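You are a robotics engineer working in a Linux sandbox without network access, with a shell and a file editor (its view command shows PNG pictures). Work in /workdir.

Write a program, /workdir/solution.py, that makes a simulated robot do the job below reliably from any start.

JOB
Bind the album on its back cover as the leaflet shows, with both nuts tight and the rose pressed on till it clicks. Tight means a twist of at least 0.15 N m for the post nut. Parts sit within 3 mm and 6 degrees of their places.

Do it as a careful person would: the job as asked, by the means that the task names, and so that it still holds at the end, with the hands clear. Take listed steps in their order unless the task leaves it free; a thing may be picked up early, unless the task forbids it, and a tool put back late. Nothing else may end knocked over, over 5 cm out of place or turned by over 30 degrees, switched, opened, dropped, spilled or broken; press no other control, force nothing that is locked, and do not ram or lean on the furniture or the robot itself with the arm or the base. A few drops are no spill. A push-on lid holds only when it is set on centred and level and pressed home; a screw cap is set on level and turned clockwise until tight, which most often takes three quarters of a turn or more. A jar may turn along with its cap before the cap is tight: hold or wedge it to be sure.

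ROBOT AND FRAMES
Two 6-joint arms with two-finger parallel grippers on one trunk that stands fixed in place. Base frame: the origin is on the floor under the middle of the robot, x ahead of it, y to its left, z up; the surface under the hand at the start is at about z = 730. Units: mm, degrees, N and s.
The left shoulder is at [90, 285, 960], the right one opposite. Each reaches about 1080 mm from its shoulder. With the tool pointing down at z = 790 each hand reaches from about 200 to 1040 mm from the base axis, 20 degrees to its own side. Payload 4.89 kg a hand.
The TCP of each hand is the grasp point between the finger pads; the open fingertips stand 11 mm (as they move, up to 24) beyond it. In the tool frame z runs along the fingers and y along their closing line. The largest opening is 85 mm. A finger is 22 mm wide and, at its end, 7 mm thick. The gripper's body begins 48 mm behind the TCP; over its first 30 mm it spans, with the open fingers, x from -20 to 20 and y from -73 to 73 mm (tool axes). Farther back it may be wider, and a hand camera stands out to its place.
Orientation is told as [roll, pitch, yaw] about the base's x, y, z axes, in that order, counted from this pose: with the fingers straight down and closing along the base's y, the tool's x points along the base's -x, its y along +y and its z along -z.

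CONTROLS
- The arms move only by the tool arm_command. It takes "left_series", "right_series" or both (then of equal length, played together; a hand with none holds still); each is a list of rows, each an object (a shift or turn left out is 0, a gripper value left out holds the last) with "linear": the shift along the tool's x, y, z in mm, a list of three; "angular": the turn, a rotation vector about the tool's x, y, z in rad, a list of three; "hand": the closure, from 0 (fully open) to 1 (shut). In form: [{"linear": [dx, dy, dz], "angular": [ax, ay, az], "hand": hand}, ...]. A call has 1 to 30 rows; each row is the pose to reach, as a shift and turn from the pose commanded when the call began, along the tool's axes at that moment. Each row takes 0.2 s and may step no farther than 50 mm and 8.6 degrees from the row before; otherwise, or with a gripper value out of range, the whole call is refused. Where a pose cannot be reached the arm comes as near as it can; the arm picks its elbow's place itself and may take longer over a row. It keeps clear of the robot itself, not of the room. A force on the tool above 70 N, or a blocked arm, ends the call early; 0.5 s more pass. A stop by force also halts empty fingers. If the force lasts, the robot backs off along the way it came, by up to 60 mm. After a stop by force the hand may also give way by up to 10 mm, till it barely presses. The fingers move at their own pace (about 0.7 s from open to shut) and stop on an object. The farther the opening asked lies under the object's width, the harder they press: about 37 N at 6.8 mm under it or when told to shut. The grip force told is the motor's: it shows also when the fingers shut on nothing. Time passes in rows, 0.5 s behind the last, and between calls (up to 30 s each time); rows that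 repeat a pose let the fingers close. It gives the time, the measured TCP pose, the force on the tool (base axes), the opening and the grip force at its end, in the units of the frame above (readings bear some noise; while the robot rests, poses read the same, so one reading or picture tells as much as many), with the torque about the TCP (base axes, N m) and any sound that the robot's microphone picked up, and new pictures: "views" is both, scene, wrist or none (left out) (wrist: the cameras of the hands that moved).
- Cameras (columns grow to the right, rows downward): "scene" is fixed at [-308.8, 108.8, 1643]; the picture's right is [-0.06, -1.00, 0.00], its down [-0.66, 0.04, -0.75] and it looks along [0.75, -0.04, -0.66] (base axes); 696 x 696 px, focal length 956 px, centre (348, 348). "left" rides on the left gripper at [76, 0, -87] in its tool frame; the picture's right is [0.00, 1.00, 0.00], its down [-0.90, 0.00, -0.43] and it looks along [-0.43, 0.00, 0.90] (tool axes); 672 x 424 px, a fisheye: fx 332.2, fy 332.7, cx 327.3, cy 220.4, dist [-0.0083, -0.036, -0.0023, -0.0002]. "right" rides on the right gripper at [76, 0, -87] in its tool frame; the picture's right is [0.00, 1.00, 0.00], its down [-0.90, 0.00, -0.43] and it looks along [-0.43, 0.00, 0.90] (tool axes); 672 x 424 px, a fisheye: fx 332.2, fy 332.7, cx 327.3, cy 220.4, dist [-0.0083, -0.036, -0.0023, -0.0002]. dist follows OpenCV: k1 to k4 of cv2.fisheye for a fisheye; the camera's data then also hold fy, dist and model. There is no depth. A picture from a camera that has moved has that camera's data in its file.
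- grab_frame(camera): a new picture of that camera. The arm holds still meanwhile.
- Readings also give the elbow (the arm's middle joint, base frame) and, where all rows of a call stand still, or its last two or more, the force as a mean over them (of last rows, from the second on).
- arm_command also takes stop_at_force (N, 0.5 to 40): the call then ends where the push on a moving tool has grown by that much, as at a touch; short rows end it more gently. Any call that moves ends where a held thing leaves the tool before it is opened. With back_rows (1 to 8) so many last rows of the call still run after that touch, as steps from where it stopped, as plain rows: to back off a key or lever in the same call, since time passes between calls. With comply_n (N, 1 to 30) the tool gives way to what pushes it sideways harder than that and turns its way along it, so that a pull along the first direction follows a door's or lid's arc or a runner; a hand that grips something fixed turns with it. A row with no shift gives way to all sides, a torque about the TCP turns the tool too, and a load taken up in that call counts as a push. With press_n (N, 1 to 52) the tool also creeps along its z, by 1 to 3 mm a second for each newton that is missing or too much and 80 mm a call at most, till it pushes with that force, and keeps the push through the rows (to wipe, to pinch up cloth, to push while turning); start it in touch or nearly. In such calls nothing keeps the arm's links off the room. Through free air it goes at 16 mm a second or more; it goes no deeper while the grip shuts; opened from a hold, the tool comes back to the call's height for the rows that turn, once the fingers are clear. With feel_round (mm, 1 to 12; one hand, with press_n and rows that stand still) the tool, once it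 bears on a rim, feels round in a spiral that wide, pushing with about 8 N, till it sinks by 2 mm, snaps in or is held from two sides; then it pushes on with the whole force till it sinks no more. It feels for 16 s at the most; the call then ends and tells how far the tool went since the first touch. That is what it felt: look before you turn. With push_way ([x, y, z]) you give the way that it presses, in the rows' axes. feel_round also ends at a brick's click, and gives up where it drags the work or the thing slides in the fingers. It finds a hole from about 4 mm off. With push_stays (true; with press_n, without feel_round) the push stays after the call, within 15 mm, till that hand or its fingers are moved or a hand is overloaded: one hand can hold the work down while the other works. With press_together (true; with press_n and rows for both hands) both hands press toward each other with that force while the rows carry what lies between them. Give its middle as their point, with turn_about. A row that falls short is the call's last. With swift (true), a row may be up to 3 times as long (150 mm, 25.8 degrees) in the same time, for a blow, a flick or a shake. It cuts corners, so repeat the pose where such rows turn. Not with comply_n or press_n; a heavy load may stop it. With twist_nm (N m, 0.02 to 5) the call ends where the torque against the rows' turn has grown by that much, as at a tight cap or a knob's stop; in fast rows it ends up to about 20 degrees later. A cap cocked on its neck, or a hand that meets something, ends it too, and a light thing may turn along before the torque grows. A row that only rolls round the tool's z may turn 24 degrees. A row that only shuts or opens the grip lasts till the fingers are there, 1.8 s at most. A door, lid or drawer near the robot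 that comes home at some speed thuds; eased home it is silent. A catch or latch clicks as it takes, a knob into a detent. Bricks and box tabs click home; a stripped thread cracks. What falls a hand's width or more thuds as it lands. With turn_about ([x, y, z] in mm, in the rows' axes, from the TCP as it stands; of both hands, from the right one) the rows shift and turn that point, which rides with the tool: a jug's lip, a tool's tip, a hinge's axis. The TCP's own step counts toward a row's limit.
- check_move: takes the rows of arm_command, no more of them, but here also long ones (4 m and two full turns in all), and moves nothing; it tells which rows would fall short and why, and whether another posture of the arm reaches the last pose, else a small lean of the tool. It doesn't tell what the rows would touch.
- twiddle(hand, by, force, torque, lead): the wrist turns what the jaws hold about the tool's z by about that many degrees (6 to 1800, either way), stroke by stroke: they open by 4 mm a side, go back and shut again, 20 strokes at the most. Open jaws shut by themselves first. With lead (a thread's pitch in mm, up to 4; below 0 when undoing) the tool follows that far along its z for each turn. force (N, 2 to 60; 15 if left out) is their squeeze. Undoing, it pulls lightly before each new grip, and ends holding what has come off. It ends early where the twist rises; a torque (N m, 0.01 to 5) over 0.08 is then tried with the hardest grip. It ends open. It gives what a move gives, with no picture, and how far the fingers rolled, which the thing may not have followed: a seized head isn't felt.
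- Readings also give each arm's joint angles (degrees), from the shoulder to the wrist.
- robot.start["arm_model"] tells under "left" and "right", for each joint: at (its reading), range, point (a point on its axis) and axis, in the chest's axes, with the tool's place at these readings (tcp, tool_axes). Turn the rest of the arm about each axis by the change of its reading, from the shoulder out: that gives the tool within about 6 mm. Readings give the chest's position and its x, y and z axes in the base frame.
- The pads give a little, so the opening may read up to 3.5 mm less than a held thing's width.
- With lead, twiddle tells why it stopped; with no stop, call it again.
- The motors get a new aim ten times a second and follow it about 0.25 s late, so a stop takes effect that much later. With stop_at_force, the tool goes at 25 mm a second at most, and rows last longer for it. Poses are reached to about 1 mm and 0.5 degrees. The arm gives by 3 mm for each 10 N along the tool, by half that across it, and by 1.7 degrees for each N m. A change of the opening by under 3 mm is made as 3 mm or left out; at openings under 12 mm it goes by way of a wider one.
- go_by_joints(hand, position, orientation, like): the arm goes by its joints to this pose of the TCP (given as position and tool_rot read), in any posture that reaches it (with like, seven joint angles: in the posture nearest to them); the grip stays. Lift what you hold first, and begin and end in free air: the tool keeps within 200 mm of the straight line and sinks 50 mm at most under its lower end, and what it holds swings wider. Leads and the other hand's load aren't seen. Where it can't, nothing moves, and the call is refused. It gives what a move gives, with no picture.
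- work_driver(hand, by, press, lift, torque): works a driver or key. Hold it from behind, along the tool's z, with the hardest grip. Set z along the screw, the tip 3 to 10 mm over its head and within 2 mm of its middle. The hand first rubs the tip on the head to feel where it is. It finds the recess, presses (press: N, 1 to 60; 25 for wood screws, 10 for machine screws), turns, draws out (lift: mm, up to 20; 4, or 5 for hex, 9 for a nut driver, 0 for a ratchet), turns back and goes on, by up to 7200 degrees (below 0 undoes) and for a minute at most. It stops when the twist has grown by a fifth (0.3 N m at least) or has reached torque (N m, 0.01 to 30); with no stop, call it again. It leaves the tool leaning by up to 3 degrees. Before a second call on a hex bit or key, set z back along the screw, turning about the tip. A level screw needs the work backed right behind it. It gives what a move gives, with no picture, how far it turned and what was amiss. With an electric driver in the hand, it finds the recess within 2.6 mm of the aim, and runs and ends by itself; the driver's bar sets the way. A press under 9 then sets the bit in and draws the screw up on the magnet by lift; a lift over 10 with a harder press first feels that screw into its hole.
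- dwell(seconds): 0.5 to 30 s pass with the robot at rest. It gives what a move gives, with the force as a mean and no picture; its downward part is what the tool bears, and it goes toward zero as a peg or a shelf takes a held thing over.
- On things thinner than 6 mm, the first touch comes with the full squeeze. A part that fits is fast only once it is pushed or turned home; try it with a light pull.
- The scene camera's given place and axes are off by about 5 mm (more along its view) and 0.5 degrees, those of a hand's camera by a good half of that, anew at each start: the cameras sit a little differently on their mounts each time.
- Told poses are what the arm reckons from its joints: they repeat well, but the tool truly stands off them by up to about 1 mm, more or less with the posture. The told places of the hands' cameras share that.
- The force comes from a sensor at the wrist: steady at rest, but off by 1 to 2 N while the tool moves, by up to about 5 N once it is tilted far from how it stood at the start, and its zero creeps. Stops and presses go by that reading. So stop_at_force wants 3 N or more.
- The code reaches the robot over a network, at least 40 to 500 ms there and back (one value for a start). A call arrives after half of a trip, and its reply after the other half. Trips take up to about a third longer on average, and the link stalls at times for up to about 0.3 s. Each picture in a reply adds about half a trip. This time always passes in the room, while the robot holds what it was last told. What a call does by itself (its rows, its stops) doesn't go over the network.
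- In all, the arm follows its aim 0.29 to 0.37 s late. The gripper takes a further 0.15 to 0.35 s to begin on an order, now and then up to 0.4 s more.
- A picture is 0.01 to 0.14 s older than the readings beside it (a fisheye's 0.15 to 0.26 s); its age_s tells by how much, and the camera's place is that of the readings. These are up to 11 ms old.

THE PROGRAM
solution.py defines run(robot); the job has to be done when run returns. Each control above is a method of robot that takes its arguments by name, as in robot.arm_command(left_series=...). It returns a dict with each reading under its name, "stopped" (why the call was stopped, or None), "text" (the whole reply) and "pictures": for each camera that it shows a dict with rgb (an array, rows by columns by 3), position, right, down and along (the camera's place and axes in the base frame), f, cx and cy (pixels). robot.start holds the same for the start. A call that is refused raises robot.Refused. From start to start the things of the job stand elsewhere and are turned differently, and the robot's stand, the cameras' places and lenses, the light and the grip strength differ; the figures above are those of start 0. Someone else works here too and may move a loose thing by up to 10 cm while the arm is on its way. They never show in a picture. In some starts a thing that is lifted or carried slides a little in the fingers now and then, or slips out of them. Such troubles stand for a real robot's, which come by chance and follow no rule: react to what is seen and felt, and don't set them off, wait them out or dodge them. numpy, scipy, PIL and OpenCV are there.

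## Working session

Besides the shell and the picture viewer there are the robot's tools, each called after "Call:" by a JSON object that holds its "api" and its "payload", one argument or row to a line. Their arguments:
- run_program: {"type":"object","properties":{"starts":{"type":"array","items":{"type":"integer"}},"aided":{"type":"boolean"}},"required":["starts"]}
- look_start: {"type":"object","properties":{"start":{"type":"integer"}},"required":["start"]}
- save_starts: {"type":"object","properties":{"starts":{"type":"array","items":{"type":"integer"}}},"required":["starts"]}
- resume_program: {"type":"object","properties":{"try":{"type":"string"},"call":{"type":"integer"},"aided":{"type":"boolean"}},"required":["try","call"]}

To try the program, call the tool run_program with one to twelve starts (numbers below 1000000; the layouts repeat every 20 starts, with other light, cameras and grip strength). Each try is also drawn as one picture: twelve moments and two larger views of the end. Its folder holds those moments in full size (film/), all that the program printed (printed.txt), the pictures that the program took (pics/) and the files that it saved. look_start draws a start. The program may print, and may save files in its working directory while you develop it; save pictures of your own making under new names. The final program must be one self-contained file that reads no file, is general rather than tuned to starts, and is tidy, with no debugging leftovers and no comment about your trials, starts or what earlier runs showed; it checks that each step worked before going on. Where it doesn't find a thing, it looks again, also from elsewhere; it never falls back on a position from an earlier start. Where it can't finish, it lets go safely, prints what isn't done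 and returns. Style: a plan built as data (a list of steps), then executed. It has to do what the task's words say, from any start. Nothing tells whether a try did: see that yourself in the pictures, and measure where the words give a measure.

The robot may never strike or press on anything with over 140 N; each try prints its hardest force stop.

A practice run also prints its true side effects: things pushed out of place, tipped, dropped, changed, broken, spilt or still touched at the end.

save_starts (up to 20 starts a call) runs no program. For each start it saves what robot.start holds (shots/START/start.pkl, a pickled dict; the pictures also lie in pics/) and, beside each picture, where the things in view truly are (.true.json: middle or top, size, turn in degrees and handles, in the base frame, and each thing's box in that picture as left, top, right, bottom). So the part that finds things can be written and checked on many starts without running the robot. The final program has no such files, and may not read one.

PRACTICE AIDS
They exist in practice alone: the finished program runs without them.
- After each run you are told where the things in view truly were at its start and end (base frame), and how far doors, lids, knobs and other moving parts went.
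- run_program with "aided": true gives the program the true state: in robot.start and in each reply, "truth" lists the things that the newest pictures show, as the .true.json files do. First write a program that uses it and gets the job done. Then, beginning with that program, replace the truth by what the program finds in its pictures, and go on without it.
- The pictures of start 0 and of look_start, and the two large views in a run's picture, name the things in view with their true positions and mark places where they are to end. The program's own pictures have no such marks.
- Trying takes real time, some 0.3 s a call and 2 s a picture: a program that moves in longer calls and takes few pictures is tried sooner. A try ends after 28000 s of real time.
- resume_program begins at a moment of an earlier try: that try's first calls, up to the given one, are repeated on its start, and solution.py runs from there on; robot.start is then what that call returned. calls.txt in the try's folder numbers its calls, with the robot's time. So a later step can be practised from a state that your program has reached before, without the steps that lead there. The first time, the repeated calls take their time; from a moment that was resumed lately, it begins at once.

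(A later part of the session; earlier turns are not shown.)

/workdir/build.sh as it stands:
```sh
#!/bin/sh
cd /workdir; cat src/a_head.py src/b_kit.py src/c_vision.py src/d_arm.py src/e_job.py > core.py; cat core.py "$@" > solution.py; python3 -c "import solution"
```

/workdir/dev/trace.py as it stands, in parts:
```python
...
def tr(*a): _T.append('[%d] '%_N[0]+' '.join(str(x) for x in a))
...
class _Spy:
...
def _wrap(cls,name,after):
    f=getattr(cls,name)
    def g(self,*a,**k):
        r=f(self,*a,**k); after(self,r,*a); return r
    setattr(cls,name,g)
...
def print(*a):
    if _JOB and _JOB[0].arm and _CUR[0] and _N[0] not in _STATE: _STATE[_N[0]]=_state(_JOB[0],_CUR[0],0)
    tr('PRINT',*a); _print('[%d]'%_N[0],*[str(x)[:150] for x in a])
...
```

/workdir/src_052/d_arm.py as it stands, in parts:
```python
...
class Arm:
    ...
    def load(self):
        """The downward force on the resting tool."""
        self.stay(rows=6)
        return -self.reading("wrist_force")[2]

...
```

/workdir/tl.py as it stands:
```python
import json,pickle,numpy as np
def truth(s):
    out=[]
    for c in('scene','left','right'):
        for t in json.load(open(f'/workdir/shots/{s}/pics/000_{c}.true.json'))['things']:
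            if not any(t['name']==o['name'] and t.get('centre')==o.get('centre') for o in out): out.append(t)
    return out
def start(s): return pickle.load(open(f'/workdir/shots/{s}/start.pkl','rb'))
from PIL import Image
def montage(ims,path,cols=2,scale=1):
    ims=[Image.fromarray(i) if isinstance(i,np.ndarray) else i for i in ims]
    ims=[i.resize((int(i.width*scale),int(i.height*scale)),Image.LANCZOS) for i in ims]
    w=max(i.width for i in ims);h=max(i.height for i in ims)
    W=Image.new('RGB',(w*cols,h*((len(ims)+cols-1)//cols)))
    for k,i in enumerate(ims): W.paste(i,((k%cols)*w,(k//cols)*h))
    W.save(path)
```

Call:
{"api": "run_program", "payload": {
  "starts": [160,161,162,163,164,165,166,167,168,169],
  "aided": false
}}

```text
start 160: the program ran to its end; ended at 1228 s after 450 calls; force stops 0; side effects: none; picture: runs/052_start160/film.png
truly, at the start (base frame, mm): green album page middle [593.0, 335.0, 742.0], turned 79.0 degrees; spine spacer middle [665.0, 146.0, 740.0], turned 36.0 degrees; yellow album page middle [912.0, -226.0, 742.0], turned -49.0 degrees; spine spacer middle [878.0, 4.0, 740.0], turned -139.0 degrees; pink album page middle [1039.0, -155.0, 742.0], turned 137.0 degrees; spine spacer middle [594.0, 57.0, 740.0], turned -48.0 degrees; blue album page middle [523.0, 163.0, 742.0], turned -48.0 degrees; spine spacer middle [806.0, -156.0, 740.0], turned -39.0 degrees; front cover middle [662.0, -79.0, 742.0], turned -24.0 degrees; post nut middle [683.0, 247.0, 742.0], turned 51.0 degrees; post nut middle [404.0, 153.0, 742.0], turned -93.0 degrees; cover rose middle [795.0, -265.0, 745.0], turned 76.0 degrees; album project board middle [742.0, -7.0, 735.0], turned -45.0 degrees; back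 cover middle [764.0, 14.0, 767.0], turned -45.0 degrees
truly, at the end (base frame, mm): green album page middle [764.0, 14.0, 746.0], turned -45.0 degrees; spine spacer middle [724.0, 54.0, 747.0], turned 135.0 degrees; yellow album page middle [764.0, 14.0, 757.0], turned -44.0 degrees; spine spacer middle [724.0, 53.0, 781.0], turned -45.0 degrees; pink album page middle [764.0, 14.0, 768.0], turned -45.0 degrees; spine spacer middle [724.0, 54.0, 770.0], turned -45.0 degrees; blue album page middle [764.0, 13.0, 780.0], turned -45.0 degrees; spine spacer middle [724.0, 54.0, 758.0], turned -45.0 degrees; front cover middle [764.0, 14.0, 792.0], turned -44.0 degrees; post nut middle [745.0, 76.0, 795.0], turned 13.0 degrees; post nut middle [702.0, 32.0, 795.0], turned -163.0 degrees; cover rose middle [815.0, 0.0, 798.0], turned -45.0 degrees
The album is bound.

start 161: the program ran to its end; ended at 1235 s after 457 calls; force stops 0; side effects: none; picture: runs/052_start161/film.png
truly, at the start (base frame, mm): green album page middle [549.0, 337.0, 742.0], turned 141.0 degrees; spine spacer middle [710.0, 270.0, 739.0], turned 89.0 degrees; yellow album page middle [877.0, -191.0, 742.0], turned -49.0 degrees; spine spacer middle [878.0, 92.0, 740.0], turned -77.0 degrees; pink album page middle [969.0, -99.0, 742.0], turned -43.0 degrees; spine spacer middle [516.0, 76.0, 740.0], turned 138.0 degrees; blue album page middle [488.0, 198.0, 742.0], turned -48.0 degrees; spine spacer middle [750.0, -125.0, 740.0], turned -39.0 degrees; front cover middle [636.0, -42.0, 742.0], turned -44.0 degrees; post nut middle [414.0, 145.0, 742.0], turned -45.0 degrees; post nut middle [453.0, 115.0, 742.0], turned -32.0 degrees; cover rose middle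 [755.0, -206.0, 745.0], turned 116.0 degrees; album project board middle [707.0, 28.0, 735.0], turned -45.0 degrees; back cover middle [728.0, 49.0, 767.0], turned -45.0 degrees; album leaflet middle [923.0, 339.0, 863.0], turned -42.0 degrees
truly, at the end (base frame, mm): green album page middle [729.0, 49.0, 746.0], turned -45.0 degrees; spine spacer middle [688.0, 88.0, 770.0], turned 135.0 degrees; yellow album page middle [729.0, 49.0, 757.0], turned -45.0 degrees; spine spacer middle [689.0, 89.0, 781.0], turned -45.0 degrees; pink album page middle [729.0, 49.0, 768.0], turned -45.0 degrees; spine spacer middle [689.0, 89.0, 747.0], turned 135.0 degrees; blue album page middle [729.0, 49.0, 780.0], turned -45.0 degrees; spine spacer middle [688.0, 89.0, 758.0], turned -45.0 degrees; front cover middle [729.0, 49.0, 792.0], turned -45.0 degrees; post nut middle [710.0, 111.0, 795.0], turned -91.0 degrees; post nut middle [667.0, 67.0, 795.0], turned -68.0 degrees; cover rose middle [780.0, 35.0, 798.0], turned -45.0 degrees
The album is bound.

start 162: the program ran to its end; ended at 1506 s after 663 calls; force stops 0; side effects: none; picture: runs/052_start162/film.png
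truly, at the start (base frame, mm): green album page middle [587.0, 174.0, 742.0], turned 165.0 degrees; spine spacer middle [707.0, 117.0, 740.0], turned 141.0 degrees; yellow album page middle [877.0, -332.0, 742.0], turned -49.0 degrees; spine spacer middle [891.0, -134.0, 740.0], turned 174.0 degrees; pink album page middle [969.0, -240.0, 742.0], turned -43.0 degrees; spine spacer middle [425.0, -60.0, 740.0], turned -142.0 degrees; blue album page middle [447.0, 81.0, 742.0], turned -43.0 degrees; spine spacer middle [739.0, -268.0, 740.0], turned -164.0 degrees; front cover middle [636.0, -184.0, 742.0], turned -44.0 degrees; post nut middle [382.0, 18.0, 742.0], turned -63.0 degrees; post nut middle [496.0, -48.0, 742.0], turned -152.0 degrees; cover rose middle [771.0, -360.0, 745.0], turned 128.0 degrees; album project board middle [707.0, -113.0, 735.0], turned -45.0 degrees; back cover middle [728.0, -92.0, 767.0], turned -45.0 degrees; album leaflet middle [991.0, 108.0, 863.0], turned -43.0 degrees
truly, at the end (base frame, mm): green album page middle [730.0, -91.0, 746.0], turned -45.0 degrees; spine spacer middle [690.0, -51.0, 747.0], turned 135.0 degrees; yellow album page middle [731.0, -92.0, 757.0], turned -45.0 degrees; spine spacer middle [690.0, -52.0, 770.0], turned 135.0 degrees; pink album page middle [730.0, -92.0, 768.0], turned -46.0 degrees; spine spacer middle [690.0, -51.0, 781.0], turned -44.0 degrees; blue album page middle [730.0, -92.0, 780.0], turned -45.0 degrees; spine spacer middle [690.0, -51.0, 758.0], turned -45.0 degrees; front cover middle [730.0, -91.0, 792.0], turned -46.0 degrees; post nut middle [712.0, -29.0, 795.0], turned -110.0 degrees; post nut middle [668.0, -73.0, 795.0], turned 155.0 degrees; cover rose middle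 [780.0, -106.0, 798.0], turned -45.0 degrees
put on the yellow page: stopped in row 5 (right hand): the held thing left the tool; the commanded pose is now the measured one
put on the pink page: stopped in row 5 (right hand): the held thing left the tool; the commanded pose is now the measured one
screw on the first nut: stopped in row 8 (right hand): the held thing left the tool; the commanded pose is now the measured one
The album is bound.

start 163: the program ran to its end; ended at 1412 s after 527 calls; force stops 0; side effects: none; picture: runs/052_start163/film.png
truly, at the start (base frame, mm): green album page middle [615.0, 184.0, 742.0], turned -42.0 degrees; spine spacer middle [646.0, 262.0, 734.0], turned -135.0 degrees; yellow album page middle [912.0, -297.0, 742.0], turned -49.0 degrees; spine spacer middle [944.0, -51.0, 740.0], turned -68.0 degrees; pink album page middle [1035.0, -201.0, 742.0], turned 63.0 degrees; spine spacer middle [382.0, 44.0, 738.0], turned 40.0 degrees; blue album page middle [523.0, 92.0, 742.0], turned -48.0 degrees; spine spacer middle [806.0, -226.0, 740.0], turned -39.0 degrees; front cover middle [672.0, -148.0, 742.0], turned -44.0 degrees; post nut middle [449.0, 39.0, 742.0], turned -45.0 degrees; post nut middle [506.0, -50.0, 742.0], turned 84.0 degrees; cover rose middle [823.0, -368.0, 745.0], turned -12.0 degrees; album project board middle [742.0, -78.0, 735.0], turned -45.0 degrees; back cover middle [764.0, -57.0, 767.0], turned -45.0 degrees; album leaflet middle [976.0, 204.0, 863.0], turned -55.0 degrees
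truly, at the end (base frame, mm): green album page middle [764.0, -57.0, 746.0], turned -45.0 degrees; spine spacer middle [724.0, -16.0, 770.0], turned -46.0 degrees; yellow album page middle [765.0, -57.0, 757.0], turned -46.0 degrees; spine spacer middle [724.0, -16.0, 781.0], turned -45.0 degrees; pink album page middle [764.0, -58.0, 768.0], turned -46.0 degrees; spine spacer middle [725.0, -16.0, 758.0], turned -46.0 degrees; blue album page middle [763.0, -57.0, 780.0], turned -46.0 degrees; spine spacer middle [723.0, -17.0, 747.0], turned -45.0 degrees; front cover middle [764.0, -56.0, 792.0], turned -46.0 degrees; post nut middle [702.0, -38.0, 795.0], turned -88.0 degrees; post nut middle [746.0, 5.0, 795.0], turned 83.0 degrees; cover rose middle [815.0, -71.0, 798.0], turned -45.0 degrees
truly, parts that move: door lever turns from 0 (shut) to 40 (open) degrees: -0 at the start, -0 to -0 on the way, -0 at the end
put on the third spacer: stopped in row 9 (right hand): the held thing left the tool; the commanded pose is now the measured one
screw on the first nut: stopped in row 5 (right hand): the held thing left the tool; the commanded pose is now the measured one
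The album is bound.

start 164: the program ran to its end; ended at 1025 s after 415 calls; force stops 0; side effects: none; picture: runs/052_start164/film.png
truly, at the start (base frame, mm): green album page middle [551.0, -242.0, 742.0], turned 33.0 degrees; spine spacer middle [500.0, -380.0, 740.0], turned -86.0 degrees; yellow album page middle [355.0, -844.0, 742.0], turned 10.0 degrees; spine spacer middle [530.0, -508.0, 740.0], turned 12.0 degrees; pink album page middle [518.0, -835.0, 742.0], turned -88.0 degrees; spine spacer middle [286.0, -354.0, 740.0], turned 172.0 degrees; blue album page middle [385.0, -255.0, 742.0], turned -93.0 degrees; spine spacer middle [319.0, -683.0, 740.0], turned -110.0 degrees; front cover middle [320.0, -530.0, 742.0], turned -89.0 degrees; post nut middle [295.0, -240.0, 742.0], turned -90.0 degrees; post nut middle [295.0, -188.0, 742.0], turned 137.0 degrees; cover rose middle [271.0, -751.0, 745.0], turned 75.0 degrees; folded yellow t-shirt middle [455.0, -1055.0, 761.0], turned -89.0 degrees; folded yellow t-shirt middle [465.0, -1050.0, 740.0], turned -91.0 degrees
truly, at the end (base frame, mm): green album page middle [451.0, -530.0, 746.0], turned -90.0 degrees; spine spacer middle [450.0, -473.0, 747.0], turned -89.0 degrees; yellow album page middle [451.0, -531.0, 757.0], turned -90.0 degrees; spine spacer middle [450.0, -473.0, 770.0], turned 90.0 degrees; pink album page middle [451.0, -530.0, 768.0], turned -90.0 degrees; spine spacer middle [450.0, -473.0, 781.0], turned -90.0 degrees; blue album page middle [450.0, -530.0, 780.0], turned -90.0 degrees; spine spacer middle [450.0, -474.0, 758.0], turned -90.0 degrees; front cover middle [451.0, -530.0, 792.0], turned -90.0 degrees; post nut middle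 [419.0, -473.0, 795.0], turned -141.0 degrees; post nut middle [481.0, -473.0, 795.0], turned 74.0 degrees; cover rose middle [477.0, -576.0, 798.0], turned -90.0 degrees; back cover middle [451.0, -530.0, 767.0], turned -90.0 degrees; album project board middle [420.0, -530.0, 735.0], turned -90.0 degrees; album leaflet middle [757.0, -560.0, 863.0], turned -83.0 degrees
The album is bound.

start 165: the program ran to its end; ended at 1204 s after 527 calls; force stops 0; side effects: none; picture: runs/052_start165/film.png
truly, at the start (base frame, mm): green album page middle [544.0, -240.0, 742.0], turned 67.0 degrees; spine spacer middle [474.0, -362.0, 740.0], turned 78.0 degrees; yellow album page middle [385.0, -805.0, 742.0], turned -94.0 degrees; spine spacer middle [486.0, -635.0, 740.0], turned 78.0 degrees; pink album page middle [537.0, -831.0, 742.0], turned 50.0 degrees; spine spacer middle [253.0, -217.0, 738.0], turned -179.0 degrees; blue album page middle [385.0, -255.0, 742.0], turned -93.0 degrees; spine spacer middle [342.0, -645.0, 740.0], turned 104.0 degrees; front cover middle [320.0, -530.0, 742.0], turned -89.0 degrees; post nut middle [295.0, -240.0, 742.0], turned -90.0 degrees; post nut middle [295.0, -300.0, 742.0], turned -90.0 degrees; cover rose middle [497.0, -715.0, 745.0], turned -53.0 degrees; folded yellow t-shirt middle [455.0, -1055.0, 761.0], turned -89.0 degrees; folded yellow t-shirt middle [465.0, -1050.0, 740.0], turned -91.0 degrees
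truly, at the end (base frame, mm): green album page middle [452.0, -530.0, 746.0], turned -90.0 degrees; spine spacer middle [452.0, -473.0, 747.0], turned 90.0 degrees; yellow album page middle [451.0, -531.0, 757.0], turned -90.0 degrees; spine spacer middle [452.0, -474.0, 758.0], turned 90.0 degrees; pink album page middle [451.0, -530.0, 768.0], turned -90.0 degrees; spine spacer middle [452.0, -473.0, 781.0], turned 90.0 degrees; blue album page middle [452.0, -530.0, 780.0], turned -90.0 degrees; spine spacer middle [452.0, -473.0, 770.0], turned 90.0 degrees; front cover middle [452.0, -530.0, 792.0], turned -90.0 degrees; post nut middle [483.0, -473.0, 795.0], turned -131.0 degrees; post nut middle [421.0, -473.0, 795.0], turned -138.0 degrees; cover rose middle [478.0, -576.0, 798.0], turned -90.0 degrees; back cover middle [452.0, -530.0, 767.0], turned -90.0 degrees; album project board middle [422.0, -530.0, 735.0], turned -90.0 degrees; album leaflet middle [748.0, -529.0, 863.0], turned -85.0 degrees
put on the second spacer: stopped in row 5 (right hand): the held thing left the tool; the commanded pose is now the measured one
screw on the first nut: stopped in row 5 (right hand): the held thing left the tool; the commanded pose is now the measured one
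The album is bound.

start 166: the program ran to its end; ended at 1395 s after 487 calls; force stops 0; side effects: none; picture: runs/052_start166/film.png
truly, at the start (base frame, mm): green album page middle [530.0, -181.0, 742.0], turned -113.0 degrees; spine spacer middle [500.0, -380.0, 740.0], turned -86.0 degrees; yellow album page middle [385.0, -805.0, 742.0], turned -94.0 degrees; spine spacer middle [585.0, -532.0, 740.0], turned -65.0 degrees; pink album page middle [515.0, -805.0, 742.0], turned -88.0 degrees; spine spacer middle [279.0, -346.0, 740.0], turned -176.0 degrees; blue album page middle [385.0, -255.0, 742.0], turned -93.0 degrees; spine spacer middle [360.0, -680.0, 740.0], turned -84.0 degrees; front cover middle [320.0, -530.0, 742.0], turned -89.0 degrees; post nut middle [295.0, -240.0, 742.0], turned -90.0 degrees; post nut middle [285.0, -183.0, 742.0], turned -118.0 degrees; cover rose middle [269.0, -830.0, 745.0], turned 114.0 degrees; back cover middle [450.0, -530.0, 767.0], turned -90.0 degrees; album project board middle [420.0, -530.0, 735.0], turned -90.0 degrees; album leaflet middle [778.0, -441.0, 863.0], turned -81.0 degrees
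truly, at the end (base frame, mm): green album page middle [450.0, -530.0, 746.0], turned -90.0 degrees; spine spacer middle [450.0, -474.0, 770.0], turned -90.0 degrees; yellow album page middle [451.0, -531.0, 757.0], turned -90.0 degrees; spine spacer middle [451.0, -474.0, 747.0], turned -90.0 degrees; pink album page middle [451.0, -530.0, 768.0], turned -90.0 degrees; spine spacer middle [451.0, -474.0, 781.0], turned -90.0 degrees; blue album page middle [450.0, -530.0, 780.0], turned -91.0 degrees; spine spacer middle [451.0, -474.0, 758.0], turned -90.0 degrees; front cover middle [451.0, -530.0, 792.0], turned -90.0 degrees; post nut middle [419.0, -473.0, 795.0], turned -156.0 degrees; post nut middle [481.0, -474.0, 795.0], turned -177.0 degrees; cover rose middle [476.0, -576.0, 798.0], turned -89.0 degrees; back cover middle [450.0, -531.0, 767.0], turned -90.0 degrees; album project board middle [420.0, -530.0, 735.0], turned -90.0 degrees; album leaflet middle [778.0, -441.0, 863.0], turned -81.0 degrees
screw on the first nut: stopped in row 14 (right hand): the held thing left the tool; the commanded pose is now the measured one
The album is bound.

start 167: the program ran to its end; ended at 1394 s after 561 calls; force stops 0; side effects: none; picture: runs/052_start167/film.png
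truly, at the start (base frame, mm): green album page middle [596.0, -217.0, 742.0], turned -174.0 degrees; spine spacer middle [550.0, -330.0, 740.0], turned -86.0 degrees; yellow album page middle [435.0, -755.0, 742.0], turned -94.0 degrees; spine spacer middle [610.0, -482.0, 740.0], turned 75.0 degrees; pink album page middle [605.0, -798.0, 742.0], turned -177.0 degrees; spine spacer middle [410.0, -330.0, 740.0], turned -93.0 degrees; blue album page middle [437.0, -175.0, 742.0], turned -96.0 degrees; spine spacer middle [410.0, -630.0, 740.0], turned -84.0 degrees; front cover middle [371.0, -518.0, 742.0], turned -76.0 degrees; post nut middle [332.0, -206.0, 742.0], turned -163.0 degrees; post nut middle [332.0, -261.0, 742.0], turned -126.0 degrees; cover rose middle [313.0, -664.0, 745.0], turned -71.0 degrees; album project board middle [470.0, -480.0, 735.0], turned -90.0 degrees; back cover middle [500.0, -480.0, 767.0], turned -90.0 degrees
truly, at the end (base frame, mm): green album page middle [501.0, -481.0, 746.0], turned -90.0 degrees; spine spacer middle [501.0, -423.0, 781.0], turned -91.0 degrees; yellow album page middle [500.0, -481.0, 757.0], turned -92.0 degrees; spine spacer middle [502.0, -424.0, 747.0], turned 90.0 degrees; pink album page middle [500.0, -481.0, 768.0], turned -91.0 degrees; spine spacer middle [501.0, -424.0, 770.0], turned -91.0 degrees; blue album page middle [501.0, -481.0, 780.0], turned -91.0 degrees; spine spacer middle [501.0, -425.0, 758.0], turned -90.0 degrees; front cover middle [501.0, -481.0, 792.0], turned -90.0 degrees; post nut middle [533.0, -424.0, 795.0], turned 144.0 degrees; post nut middle [471.0, -424.0, 795.0], turned -149.0 degrees; cover rose middle [527.0, -527.0, 798.0], turned -90.0 degrees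; back cover middle [502.0, -481.0, 767.0], turned -90.0 degrees; album project board middle [472.0, -480.0, 735.0], turned -90.0 degrees; album leaflet middle [820.0, -485.0, 863.0], turned -97.0 degrees
screw on the first nut: the nut does not come tight
The album is bound.

start 168: the program ran to its end; ended at 1150 s after 433 calls; force stops 0; side effects: none; picture: runs/052_start168/film.png
truly, at the start (base frame, mm): green album page middle [580.0, 219.0, 742.0], turned -42.0 degrees; spine spacer middle [705.0, 179.0, 740.0], turned -13.0 degrees; yellow album page middle [877.0, -262.0, 742.0], turned -49.0 degrees; spine spacer middle [870.0, -70.0, 740.0], turned -1.0 degrees; pink album page middle [969.0, -170.0, 742.0], turned -43.0 degrees; spine spacer middle [609.0, 78.0, 740.0], turned 117.0 degrees; blue album page middle [488.0, 127.0, 742.0], turned -48.0 degrees; spine spacer middle [724.0, -192.0, 740.0], turned -44.0 degrees; front cover middle [636.0, -113.0, 742.0], turned -44.0 degrees; post nut middle [446.0, 23.0, 742.0], turned 130.0 degrees; post nut middle [384.0, 97.0, 742.0], turned 137.0 degrees; cover rose middle [805.0, -339.0, 745.0], turned -152.0 degrees; album project board middle [707.0, -42.0, 735.0], turned -45.0 degrees; back cover middle [728.0, -21.0, 767.0], turned -45.0 degrees
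truly, at the end (base frame, mm): green album page middle [730.0, -21.0, 746.0], turned -44.0 degrees; spine spacer middle [689.0, 19.0, 758.0], turned -44.0 degrees; yellow album page middle [730.0, -20.0, 757.0], turned -44.0 degrees; spine spacer middle [689.0, 19.0, 781.0], turned -44.0 degrees; pink album page middle [728.0, -23.0, 768.0], turned -46.0 degrees; spine spacer middle [689.0, 19.0, 747.0], turned 136.0 degrees; blue album page middle [729.0, -21.0, 780.0], turned -45.0 degrees; spine spacer middle [689.0, 18.0, 770.0], turned -45.0 degrees; front cover middle [729.0, -21.0, 792.0], turned -45.0 degrees; post nut middle [667.0, -3.0, 795.0], turned 101.0 degrees; post nut middle [711.0, 41.0, 795.0], turned 88.0 degrees; cover rose middle [780.0, -35.0, 798.0], turned -46.0 degrees
The album is bound.

start 169: the program ran to its end; ended at 1383 s after 559 calls; force stops 0; side effects: none; picture: runs/052_start169/film.png
truly, at the start (base frame, mm): green album page middle [606.0, 292.0, 742.0], turned 148.0 degrees; spine spacer middle [693.0, 156.0, 740.0], turned -41.0 degrees; yellow album page middle [901.0, -262.0, 742.0], turned -48.0 degrees; spine spacer middle [896.0, 80.0, 739.0], turned 27.0 degrees; pink album page middle [995.0, -101.0, 742.0], turned -46.0 degrees; spine spacer middle [535.0, 2.0, 740.0], turned 99.0 degrees; blue album page middle [523.0, 163.0, 742.0], turned -48.0 degrees; spine spacer middle [788.0, -134.0, 740.0], turned -79.0 degrees; front cover middle [672.0, -78.0, 742.0], turned -44.0 degrees; post nut middle [400.0, 143.0, 742.0], turned -17.0 degrees; post nut middle [472.0, 51.0, 742.0], turned -127.0 degrees; cover rose middle [761.0, -233.0, 745.0], turned 90.0 degrees; album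 project board middle [742.0, -7.0, 735.0], turned -45.0 degrees; back cover middle [764.0, 14.0, 767.0], turned -45.0 degrees
truly, at the end (base frame, mm): green album page middle [764.0, 15.0, 746.0], turned -44.0 degrees; spine spacer middle [724.0, 54.0, 758.0], turned -44.0 degrees; yellow album page middle [765.0, 15.0, 757.0], turned -44.0 degrees; spine spacer middle [724.0, 55.0, 781.0], turned 135.0 degrees; pink album page middle [765.0, 14.0, 768.0], turned -44.0 degrees; spine spacer middle [724.0, 54.0, 770.0], turned 136.0 degrees; blue album page middle [765.0, 15.0, 780.0], turned -44.0 degrees; spine spacer middle [724.0, 55.0, 747.0], turned -44.0 degrees; front cover middle [764.0, 15.0, 792.0], turned -45.0 degrees; post nut middle [702.0, 33.0, 795.0], turned -67.0 degrees; post nut middle [746.0, 77.0, 795.0], turned 85.0 degrees; cover rose middle [815.0, 1.0, 798.0], turned -45.0 degrees
put on the pink page: stopped in row 5 (right hand): the held thing left the tool; the commanded pose is now the measured one
screw on the first nut: stopped in row 5 (left hand): the held thing left the tool; the commanded pose is now the measured one
The album is bound.
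```

```bash
cd /workdir && md5sum solution.py && ls runs/052_start167 && grep -n -i twiddle runs/052_start167/calls.txt | cut -c1-260; for s in 160 161 162 163 164 165 166 168 169; do echo $s $(grep -c -i twiddle runs/052_start$s/calls.txt); done; head -c 600 runs/052_start167/calls.txt; ls runs/052_start167/pics | tail -50 | tr '\n' ' '
```

```text
7c9079d188129f4e4df70119652b68e0  solution.py
calls.txt
film
film.png
pics
printed.txt
solution.py
426:426 852.8 s twiddle
430:430 920.4 s twiddle
434:434 962.1 s twiddle
439:439 980.6 s twiddle
444:444 998.5 s twiddle
449:449 1016.5 s twiddle
454:454 1034.6 s twiddle
459:459 1052.8 s twiddle
465:465 1071.9 s twiddle
523:523 1227.8 s twiddle
527:527 1295.4 s twiddle
531:531 1338.4 s twiddle
160 6
161 6
162 6
163 6
164 6
165 6
166 6
168 6
169 6
1 4.3 s arm_command
2 8.2 s arm_command
3 9.2 s arm_command
4 10.6 s arm_command
5 13.8 s arm_command
6 18.5 s arm_command
7 20.2 s arm_command
8 23.9 s arm_command
9 25.0 s arm_command
10 26.7 s arm_command
11 27.8 s arm_command
12 31.8 s arm_command
13 32.9 s arm_command
14 38.3 s arm_command
15 40.2 s arm_command
16 41.3 s arm_command
17 45.3 s arm_command
18 46.3 s arm_command
19 52.4 s arm_command
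20 54.5 s arm_command
21 55.5 s arm_command
22 57.7 s arm_command
23 58.8 s arm_command
24 61.0 s arm_command
25 62.0 s arm_command
26 64.2 s arm_command
27 65.2 s arm_command
28 67.4 s arm_comm516_right.json 516_right.png 518_right.json 518_right.png 522_right.json 522_right.png 525_right.json 525_right.png 528_right.json 528_right.png 533_right.json 533_right.png 536_right.json 536_right.png 541_right.json 541_right.png 546_right.json 546_right.png 551_right.json 551_right.png 556_right.json 556_right.png 561_right.json 561_right.png 566_right.json 566_right.png 575_right.json 575_right.png 578_right.json 578_right.png 583_right.json 583_right.png 588_right.json 588_right.png 592_right.json 592_right.png 594_right.json 594_right.png 596_right.json 596_right.png 599_right.json 599_right.png 602_right.json 602_right.png 607_right.json 607_right.png 609_right.json 609_right.png 614_right.json 614_right.png 
```

View /workdir/runs/052_start167/film.png

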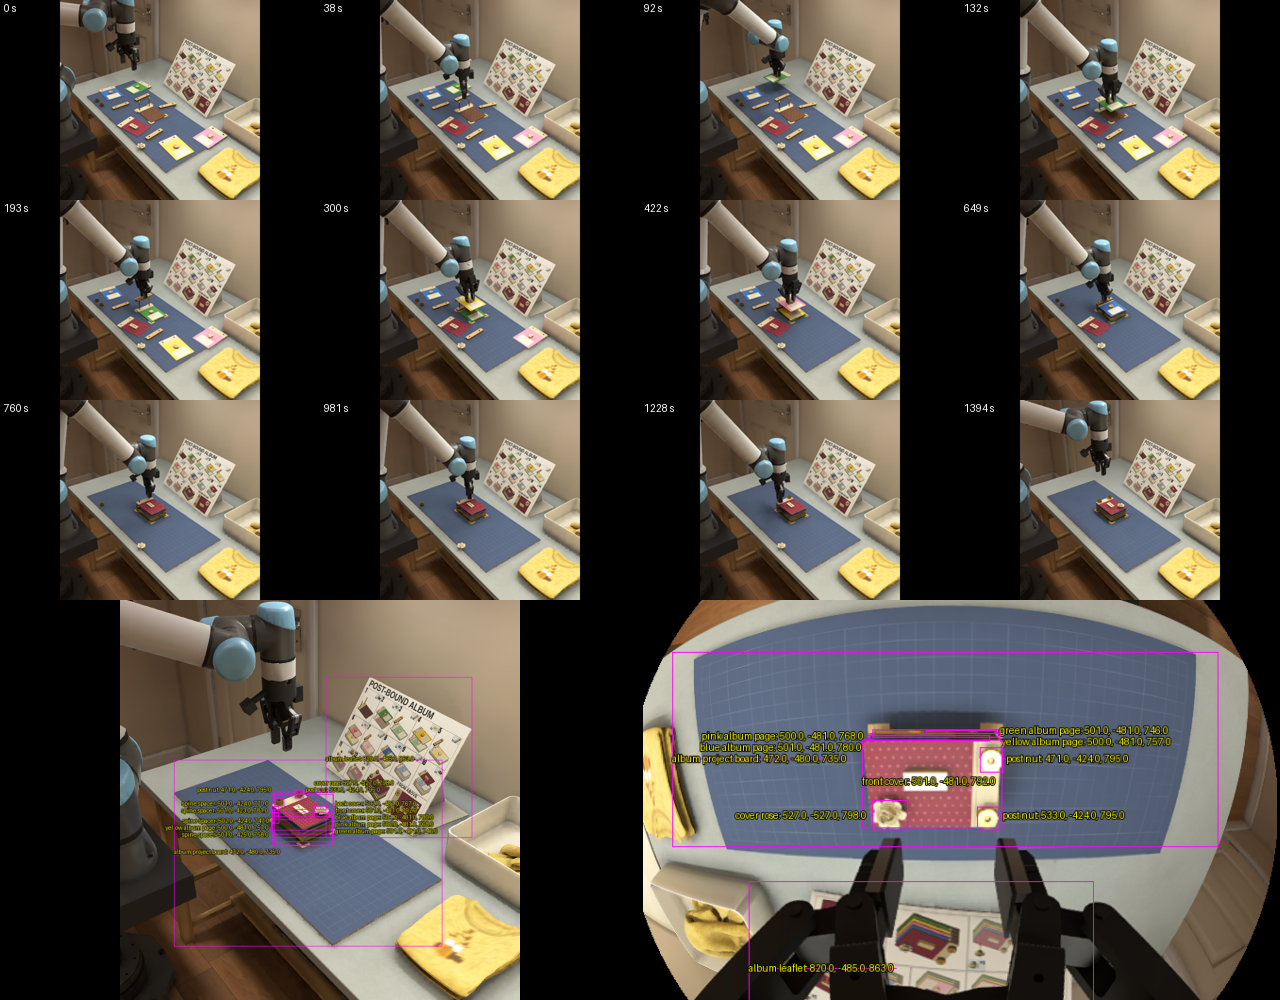

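```bash
cd /workdir && sed -n 424,468p runs/052_start167/calls.txt | tr '\n' ';'; cat > solution.py <<'EOF'
def run(robot):
    print("start:", robot.start["stopped"], "|", robot.start["text"][:900])
    r = robot.twiddle(hand="right", by=900, lead=1.0, torque=0.22)
    print("twiddle:", r["stopped"], "|", r["text"][:900])
EOF
cat lg.py | head -60; cat dev/trace.py | head -80
```

```text
424 787.7 s arm_command;425 789.4 s arm_command;426 852.8 s twiddle;427 854.0 s arm_command;428 855.1 s arm_command;429 856.7 s arm_command;430 920.4 s twiddle;431 921.7 s arm_command;432 922.8 s arm_command;433 924.4 s arm_command;434 962.1 s twiddle;435 964.0 s arm_command;436 965.0 s arm_command;437 966.2 s arm_command;438 967.9 s arm_command;439 980.6 s twiddle;440 982.0 s arm_command;441 983.1 s arm_command;442 984.3 s arm_command;443 985.8 s arm_command;444 998.5 s twiddle;445 999.8 s arm_command;446 1001.0 s arm_command;447 1002.2 s arm_command;448 1003.8 s arm_command;449 1016.5 s twiddle;450 1017.8 s arm_command;451 1018.8 s arm_command;452 1020.0 s arm_command;453 1021.6 s arm_command;454 1034.6 s twiddle;455 1035.8 s arm_command;456 1036.9 s arm_command;457 1038.1 s arm_command;458 1039.7 s arm_command;459 1052.8 s twiddle;460 1054.0 s arm_command;461 1055.1 s arm_command;462 1056.9 s arm_command;463 1057.9 s arm_command;464 1059.5 s arm_command;465 1071.9 s twiddle;466 1073.2 s arm_command;467 1074.2 s arm_command;468 1074.6 s check_move;import pickle,cv2,numpy as np
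from core import *
from tl import montage
np.set_printoptions(precision=2, suppress=True, linewidth=200)
def ps(T): return '(%.2f %.2f %.2f|%.1f %.1f %.1f)'%(*T[:3,3],*Rotation.from_matrix(T[:3,:3]).as_euler('xyz',degrees=True))
def load(run):
    d=pickle.load(open(f'/workdir/runs/{run}/log.pkl','rb'))
    for e in d['log']:
        e['pic']['rgb']=cv2.imdecode(e['pic']['rgb'],1); e['view']=View(e['pic'],e['tool'],e['mount'],e['width'])
    return d['log']
def draw(view,shape,pose,scale=2,crop=True):
    im=cv2.resize(view.picture['rgb'],None,fx=scale,fy=scale,interpolation=cv2.INTER_CUBIC)
    e=find_edges(shape,view,pose,2); px=view.project(apply(pose,shape.points)); err=misfit(e,px,0)
    for p,w,s,r in zip(px,e.weights,e.shown,err):
        c=(0,0,255) if not s else (0,255,0) if w>0.1 and abs(r)<1.1 else (255,0,0)
        cv2.circle(im,tuple(((p+0.5)*scale-0.5).round().astype(int).tolist()),2,c,-1)
    if crop:
        lo=np.maximum(px.min(0)-25,0)*scale;hi=(px.max(0)+25)*scale
        im=im[int(lo[1]):int(hi[1]),int(lo[0]):int(hi[0])]
    return im
def pics(run):
    import glob,json
    from PIL import Image
    out={}
    for f in sorted(glob.glob(f'/workdir/runs/{run}/pics/*.png'),key=lambda f:int(f.split('/')[-1].split('_')[0])):
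        out[f.split('/')[-1][:-4]]=f
    return out
def pic(f):
    import json
    from PIL import Image
    d=json.load(open(f[:-4]+'.json')); d['rgb']=np.array(Image.open(f).convert('RGB')); return d

# ======== development tracing (not part of the final program)
import pickle, time as _time
np.set_printoptions(precision=2, suppress=True, linewidth=200)
_LOG=[]; _T=[]; _N=[0]; _JOB=[]
def tr(*a): _T.append('[%d] '%_N[0]+' '.join(str(x) for x in a))
def ps(T): return '(%.2f %.2f %.2f|%.1f %.1f %.1f)'%(*T[:3,3],*Rotation.from_matrix(T[:3,:3]).as_euler('xyz',degrees=True))
class _Spy:
    def __init__(s,r): s._r=r; s.start=r.start; s.Refused=r.Refused
    def __getattr__(s,n):
        f=getattr(s._r,n)
        def g(**k):
            _N[0]+=1; r=f(**k)
            if n in('twiddle',) or r.get('stopped') or 'press_n' in k or 'twist_nm' in k or 'sound' in r['text'] or 'heard' in r['text']:
                h=k.get('hand') or ('left' if 'left_series' in k else 'right')
                tr('  >',n,{a:b for a,b in k.items() if 'series' not in a},r.get(h+'_position'),r.get(h+'_wrist_force'),r.get(h+'_torque'),r.get(h+'_width'),[l.replace("the force on the tool changed by as much as was asked; the commanded pose now lies on the row's line, as far along as the tool got",'touch') for l in r['text'].split('\n') if not l.startswith(('left_','right_','chest','clock')) and 'joints allow' not in l])
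            return r
        return g
def _wrap(cls,name,after):
    f=getattr(cls,name)
    def g(self,*a,**k):
        r=f(self,*a,**k); after(self,r,*a); return r
    setattr(cls,name,g)
def _look(s,v):
    j=_JOB[0]
    _LOG.append(dict(n=_N[0],side=s.side,pic={**v.picture,'rgb':cv2.imencode('.png',v.picture['rgb'])[1]},tool=v.tool,mount=s.mount,width=s.reading('width'),album=j.album,held=j.held and j.held.kind.name,hold=j.grasp and j.grasp.hold,stack=j.stack))
_wrap(Arm,'look',_look)
_wrap(Job,'__init__',lambda s,r,*a:_JOB.append(s))
_wrap(Job,'measure_album',lambda s,r:tr('cal',s.arm.side,ps(s.arm.album),ps(s.arm.mount)))
_wrap(Job,'survey',lambda s,r,*a:tr('survey',*[p.kind.name[:3]+ps(p.pose) for p in s.loose]))
_wrap(Job,'choose',lambda s,r,*a:tr('CHOOSE',r[0].kind.name,r[1].arm.side,'direct' if r[1].direct else 'relay',ps(FINGERS_DOWN@r[1].hold)))
_S=[]
_fit=fit
def fit(*a,**k):
    r=_fit(*a,**k); _S.append(r.support); return r
def _sup():
    m=max(_S[-8:],default=0); _S.clear(); return 's%.2f'%m
_wrap(Job,'follow',lambda s,r,p,v:tr('  follow',r,ps(p.pose),_sup()))
_wrap(Job,'check_hold',lambda s,r:tr('  hold',ps(FINGERS_DOWN@s.grasp.hold),_sup(),'w',s.arm.reading('width'),'F',s.arm.reading('wrist_force'),'at',ps(inv(s.album)@s.held_pose())))
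_wrap(Job,'line_up',lambda s,r,g:tr('  lined',ps(inv(g)@s.held_pose())))
_wrap(Job,'feel_height',lambda s,r,*a:tr('  felt',a,'%.2f'%r))
_STATE={}
def _done(s,r,p):
    tr('DONE' if r else 'FAILED',p.name,'t',s.arm and s.arm.reply['clock'])
    _STATE[_N[0]]=_state(s,p,1)
def _state(s,p,done):
    return dict(arm=s.arm.side,arms={a.side:(a.mount,a.album) for a in s.arms},album=s.album,stack=s.stack,loose=[(q.kind.name,q.pose) for q in s.loose],wanted=list(s.wanted),nutted=list(s.nutted),top=s.top and PLAN.index(s.top),
      next=[q.name for q in PLAN+[LEAVE]].index(p.name)+done,held=s.held and (s.held.kind.name,s.held.pose),lost=s.lost and (s.lost.kind.name,s.lost.pose),grasp=s.grasp and tuple(s.grasp)[1:])
_CUR=[None]; _co=Job.carry_out
def _carry(s,p): _CUR[0]=p; return _co(s,p)
Job.carry_out=_carry
_wrap(Job,'carry_out',_done)
_wrap(Arm,'load',lambda s,r:tr('  load',r))
_wrap(Job,'top_layer',lambda s,r:tr('  cover',ps(inv(s.album)@r),_sup(),s.stack))
_wrap(Job,'nut_height',lambda s,r,*a:tr('  nut height %.2f'%r,_sup()))
_wrap(Job,'press_spine',lambda s,r,k:tr('  spine %.1f'%r))
_wrap(Job,'examine',lambda s,r,k,p:tr('EXAMINE',k.name,p,r is not None and (ps(r),tilt_of(r))))
_wrap(Job,'lift',lambda s,r,*a:tr('  lifted',ps(s.arm.pose),s.arm.reading('width')))
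_wrap(Job,'tip_upward',lambda s,r:tr('  tipped',r))
_wrap(Job,'spot',lambda s,r,p,v:tr('LOOKFOR',p.kind.name,ps(inv(s.album)@p.pose),'->',r and ps(inv(s.album)@r.pose),'OVER' if r and r.kind is OVERTURNED_SPACER else ''))
_wrap(Job,'topple',lambda s,r:tr('TOPPLED'))
_wrap(Job,'push_clear',lambda s,r,p:tr('PUSHED'))
_print=print
def print(*a):
    if _JOB and _JOB[0].arm and _CUR[0] and _N[0] not in _STATE: _STATE[_N[0]]=_state(_JOB[0],_CUR[0],0)
    tr('PRINT',*a); _print('[%d]'%_N[0],*[str(x)[:150] for x in a])
def restore(job,st):
    for a in job.arms:
        m,al=st['arms'][a.side]; a.mount=np.array(m); a.album=None if al is None else np.array(al)
        if a.side==st['arm']: job.arm=a
    job.album=np.array(st['album']);job.stack=st['stack'];job.loose=[Part(KINDS[n],np.array(p)) for n,p in st['loose']];job.wanted=list(st['wanted'])
    job.nutted=st.get('nutted',[]); job.top=PLAN[min(9,st['next']-1)] if st['next']>1 else None
    for k in('held','lost'):
        if st.get(k): setattr(job,k,Part(KINDS[st[k][0]],np.array(st[k][1])))
    if st.get('grasp'): job.grasp=Grasp(job.arm,np.array(st['grasp'][0]),*st['grasp'][1:])
_run=run
def run(robot):
    t0=_time.process_time()
    try: globals().get('experiment',_run)(_Spy(robot))
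    finally:
```

Call:
{"api": "resume_program", "payload": {
  "try": "052_start167",
  "call": 443
}}

```text
start 167: the program ran to its end; ended at 999 s after 1 calls; force stops 0; side effects: none; picture: runs/053_start167/film.png
truly, at the start (base frame, mm): green album page middle [596.0, -217.0, 742.0], turned -174.0 degrees; spine spacer middle [550.0, -330.0, 740.0], turned -86.0 degrees; yellow album page middle [435.0, -755.0, 742.0], turned -94.0 degrees; spine spacer middle [610.0, -482.0, 740.0], turned 75.0 degrees; pink album page middle [605.0, -798.0, 742.0], turned -177.0 degrees; spine spacer middle [410.0, -330.0, 740.0], turned -93.0 degrees; blue album page middle [437.0, -175.0, 742.0], turned -96.0 degrees; spine spacer middle [410.0, -630.0, 740.0], turned -84.0 degrees; front cover middle [371.0, -518.0, 742.0], turned -76.0 degrees; post nut middle [332.0, -206.0, 742.0], turned -163.0 degrees; post nut middle [332.0, -261.0, 742.0], turned -126.0 degrees; cover rose middle [313.0, -664.0, 745.0], turned -71.0 degrees; album project board middle [470.0, -480.0, 735.0], turned -90.0 degrees; back cover middle [500.0, -480.0, 767.0], turned -90.0 degrees
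truly, at the end (base frame, mm): green album page middle [501.0, -480.0, 746.0], turned -90.0 degrees; spine spacer middle [502.0, -422.0, 781.0], turned -91.0 degrees; yellow album page middle [500.0, -480.0, 757.0], turned -92.0 degrees; spine spacer middle [502.0, -423.0, 747.0], turned 90.0 degrees; pink album page middle [500.0, -480.0, 768.0], turned -91.0 degrees; spine spacer middle [502.0, -423.0, 770.0], turned -91.0 degrees; blue album page middle [501.0, -480.0, 780.0], turned -91.0 degrees; spine spacer middle [502.0, -424.0, 758.0], turned -91.0 degrees; front cover middle [501.0, -480.0, 792.0], turned -90.0 degrees; post nut middle [533.0, -423.0, 795.0], turned 144.0 degrees; post nut middle [334.0, -261.0, 742.0], turned -127.0 degrees; cover rose middle [314.0, -664.0, 745.0], turned -72.0 degrees; back cover middle [502.0, -480.0, 767.0], turned -91.0 degrees; album project board middle [472.0, -480.0, 735.0], turned -90.0 degrees; album leaflet middle [820.0, -485.0, 863.0], turned -97.0 degrees
start: None | clock: 985.8
left_position: [459.6, 461.8, 996.2]
left_tool_rot: [0.2, -0.1, 0.0]
left_wrist_force: [-0.7, 0.1, -0.3]
left_torque: [-0.01, -0.07, -0.02]
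left_width: 85.2
left_grip_force: 0.1
left_joint angles: [-25.3, -12.1, 0.0, 122.6, 110.8, 90.2, -25.3]
left_elbow: [-17.0, 375.9, 1375.8]
right_position: [531.3, -422.4, 817.5]
right_tool_rot: [-0.1, -0.1, -17.0]
right_wrist_force: [1.0, 0.2, 0.4]
right_torque: [-0.04, 0.13, 0.0]
right_width: 32.8
right_grip_force: 0.1
right_joint angles: [-16.8, 15.3, 0.0, 127.0, 142.5, 90.1, 0.2]
right_elbow: [170.0, -446.1, 1370.1]
right joints allow a turn about the tool's z of: [170.0, -170.0]
chest position: [-0.0, 0.2, 960.0]
chest axes: [[1.0, 0.0, 0.0], [0.0, 1.0, 0.0], [0.0, 0.0, 1.0]]
twiddle: the twist at the wrist rose to the torque asked for | clock: 998.5
left_position: [459.6, 461.8, 996.2]
left_tool_rot: [0.2, -0.1, 0.0]
left_wrist_force: [-0.9, 0.2, -0.2]
left_mean force: [-0.72, 0.1, -0.2]
left_torque: [-0.02, -0.1, -0.02]
left_width: 85.2
left_grip_force: 0.1
left_joint angles: [-25.3, -12.0, 0.0, 122.6, 110.8, 90.2, -25.3]
left_elbow: [-17.0, 375.9, 1375.8]
right_position: [531.3, -422.2, 817.4]
right_tool_rot: [0.0, -0.1, -23.3]
right_wrist_force: [0.6, -0.1, 0.1]
right_mean force: [0.69, -0.07, 0.23]
right_torque: [0.01, 0.08, -0.02]
right_width: 32.8
right_grip_force: 0.0
right_joint angles: [-16.8, 15.3, 0.0, 127.0, 142.4, 90.0, 6.5]
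right_elbow: [170.0, -446.1, 1370.1]
chest position: [-0.0, 0.2, 960.0]
chest axes: [[1.0, 0.0, 0.0], [0.0, 1.0, 0.0], [0.0, 0.0, 1.0]]
fingers rolled: 0.0
strokes: 2
stopped: the twist at the wrist rose to the torque asked for
```

```bash
cd /workdir && ./build.sh && md5sum solution.py && cat dev/tilts.py; sed -n 80,100p dev/trace.py; cat dev/drop.py; cat tr w; ls dev; cat ed.py
```

```text
7c9079d188129f4e4df70119652b68e0  solution.py
def experiment(robot):
    _run(robot)
    _print([(t['centre'][2],t.get('tilt')) for t in robot.grab_frame(camera='scene').get('truth',[]) if 'spacer' in t['name']])
    finally:
        tr('cpu',_time.process_time()-t0)
        open('trace.txt','w').write('\n'.join(_T)+'\n'); pickle.dump(dict(log=_LOG,state=_STATE),open('log.pkl','wb'))
_cmd=Arm.command; _R=[]; _DROPS={}
def _command(s,poses,width,**o):
    j=_JOB[0]
    if not _R: _R.append(np.random.default_rng(int(abs(s.mount[:3,3].sum())*1000)))
    R=_R[0]; name=_CUR[0].name
    high=[k for k,p in enumerate(poses) if j.held and p[2,3]>j.album[2,3]+75]
    if j.held and width is None and not o and len(poses)>3 and high and norm(poses[-1][:3,3]-s.pose[:3,3])>30 and _DROPS.get(name,0)<1 and R.random()<(0.15 if apart(poses[-1],s.pose)<5 else 0.6):
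        k=R.choice(high); _DROPS[name]=_DROPS.get(name,0)+1
        ser=s.series(poses[:k+1]+poses[k:k+1]*3); rows=list(ser.values())[0]
        for r in rows[max(k-1,high[0]):]: r['hand']=1-(j.grasp.width+16)/85
        s.reply=s.robot.arm_command(**ser); _cmd(s,[s.pose],0)
        s.reply=dict(s.reply,stopped='TEST DROP'); return
    _cmd(s,poses,width,**o)
Arm.command=_command
_p2=print
def print(*a):
    global _print
    keep=_print
    if 'TEST DROP' in str(a[0]): _print=lambda *a:None
    _p2(*a); _print=keep
#!/bin/sh
sed "s/arm_command//; s/the commanded pose.*//; s/{.hand.*0.22}//; s/'stop_at_force'/saf/; s/np.float64//; s/stopped in row [0-9]* (\w* hand)://" /workdir/runs/$1/trace.txt | cut -c1-${2:-170}
#!/bin/sh
echo "== $1"; ./tr $1 ${4:-140} | awk -F'[][]' -v a=$2 -v b=$3 '$2>=a && $2<=b'
base0.py
chain151.py
col.pkl
drop.py
e1.py
e2.py
e3.py
e4.py
e5.py
e6.py
e7.py
e8.py
few.py
go_on.py
off151.py
reg.py
room.py
rose.pkl
shift.py
shoulder.py
state.py
stop.py
t1.py
t2.py
t3.py
t4.py
t5.py
t6.py
t7.py
tilts.py
trace.py
u1.py
u10.py
u11.py
u2.py
u3.py
u4.py
u5.py
u6.py
u7.py
u8.py
u9.py
v0.py
why.py
x1.py
x2.py
x3.py
x4.py
x5.py
y1.py
y2.py
def sub(path,a,b,cnt=1):
    path='/workdir/'+path
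    s=open(path).read(); assert s.count(a)>=1,(path,a); assert cnt!=1 or s.count(a)==1,(path,a,s.count(a)); open(path,'w').write(s.replace(a,b))
def between(path,a,b,new):
    path='/workdir/'+path
    s=open(path).read(); i=s.index(a); j=s.index(b,i) if b else len(s); open(path,'w').write(s[:i]+new+s[j:])
A,B,C,D,J,T='src/a_head.py','src/b_kit.py','src/c_vision.py','src/d_arm.py','src/e_job.py','dev/trace.py'
```

```bash
cd /workdir && cat > dev/watch.py <<'EOF'
_ga=_Spy.__getattr__; _W={}
def _watch(s,n):
    f=_ga(s,n)
    def g(**k):
        r=f(**k)
        for t in r.get('truth') or []:
            if t['name'] in('back cover','album project board'):
                v=(tuple(t['centre'][:2]),t.get('yaw',t.get('turn')))
                if _W.get(t['name'])!=v: _W[t['name']]=v; tr('MOVED',t['name'],v)
        return r
    return g
_Spy.__getattr__=_watch
_wrap(Job,'circle_past',lambda s,r,a,g:tr('  circled',r,'snag %.1f'%g))
EOF
ls shots | head -3; python3 -c "
import json,glob
f=sorted(glob.glob('/workdir/shots/*/pics/*scene.true.json')+glob.glob('/workdir/shots/*/*scene.true.json'))[0]; d=json.load(open(f)); print(f, str(d)[:500])"
./build.sh dev/trace.py dev/watch.py
```

```text
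0
1
10
/workdir/shots/0/pics/000_scene.true.json {'time_s': 0.0, 'things': [{'name': 'green album page', 'centre': [593.0, 335.0, 742.0], 'size': [136.0, 96.0, 11.0], 'yaw': 79.0, 'tilt': 0, 'foot_top_z': [736.0, 747.0], 'box': [86, 372, 195, 433]}, {'name': 'spine spacer', 'centre': [665.0, 146.0, 740.0], 'size': [20.0, 96.0, 9.0], 'yaw': 36.0, 'tilt': 0, 'foot_top_z': [736.0, 745.0], 'box': [247, 335, 310, 376]}, {'name': 'yellow album page', 'centre': [912.0, -226.0, 742.0], 'size': [136.0, 96.0, 11.0], 'yaw': -49.0, 'tilt': 0, 'foot_top_z'
```

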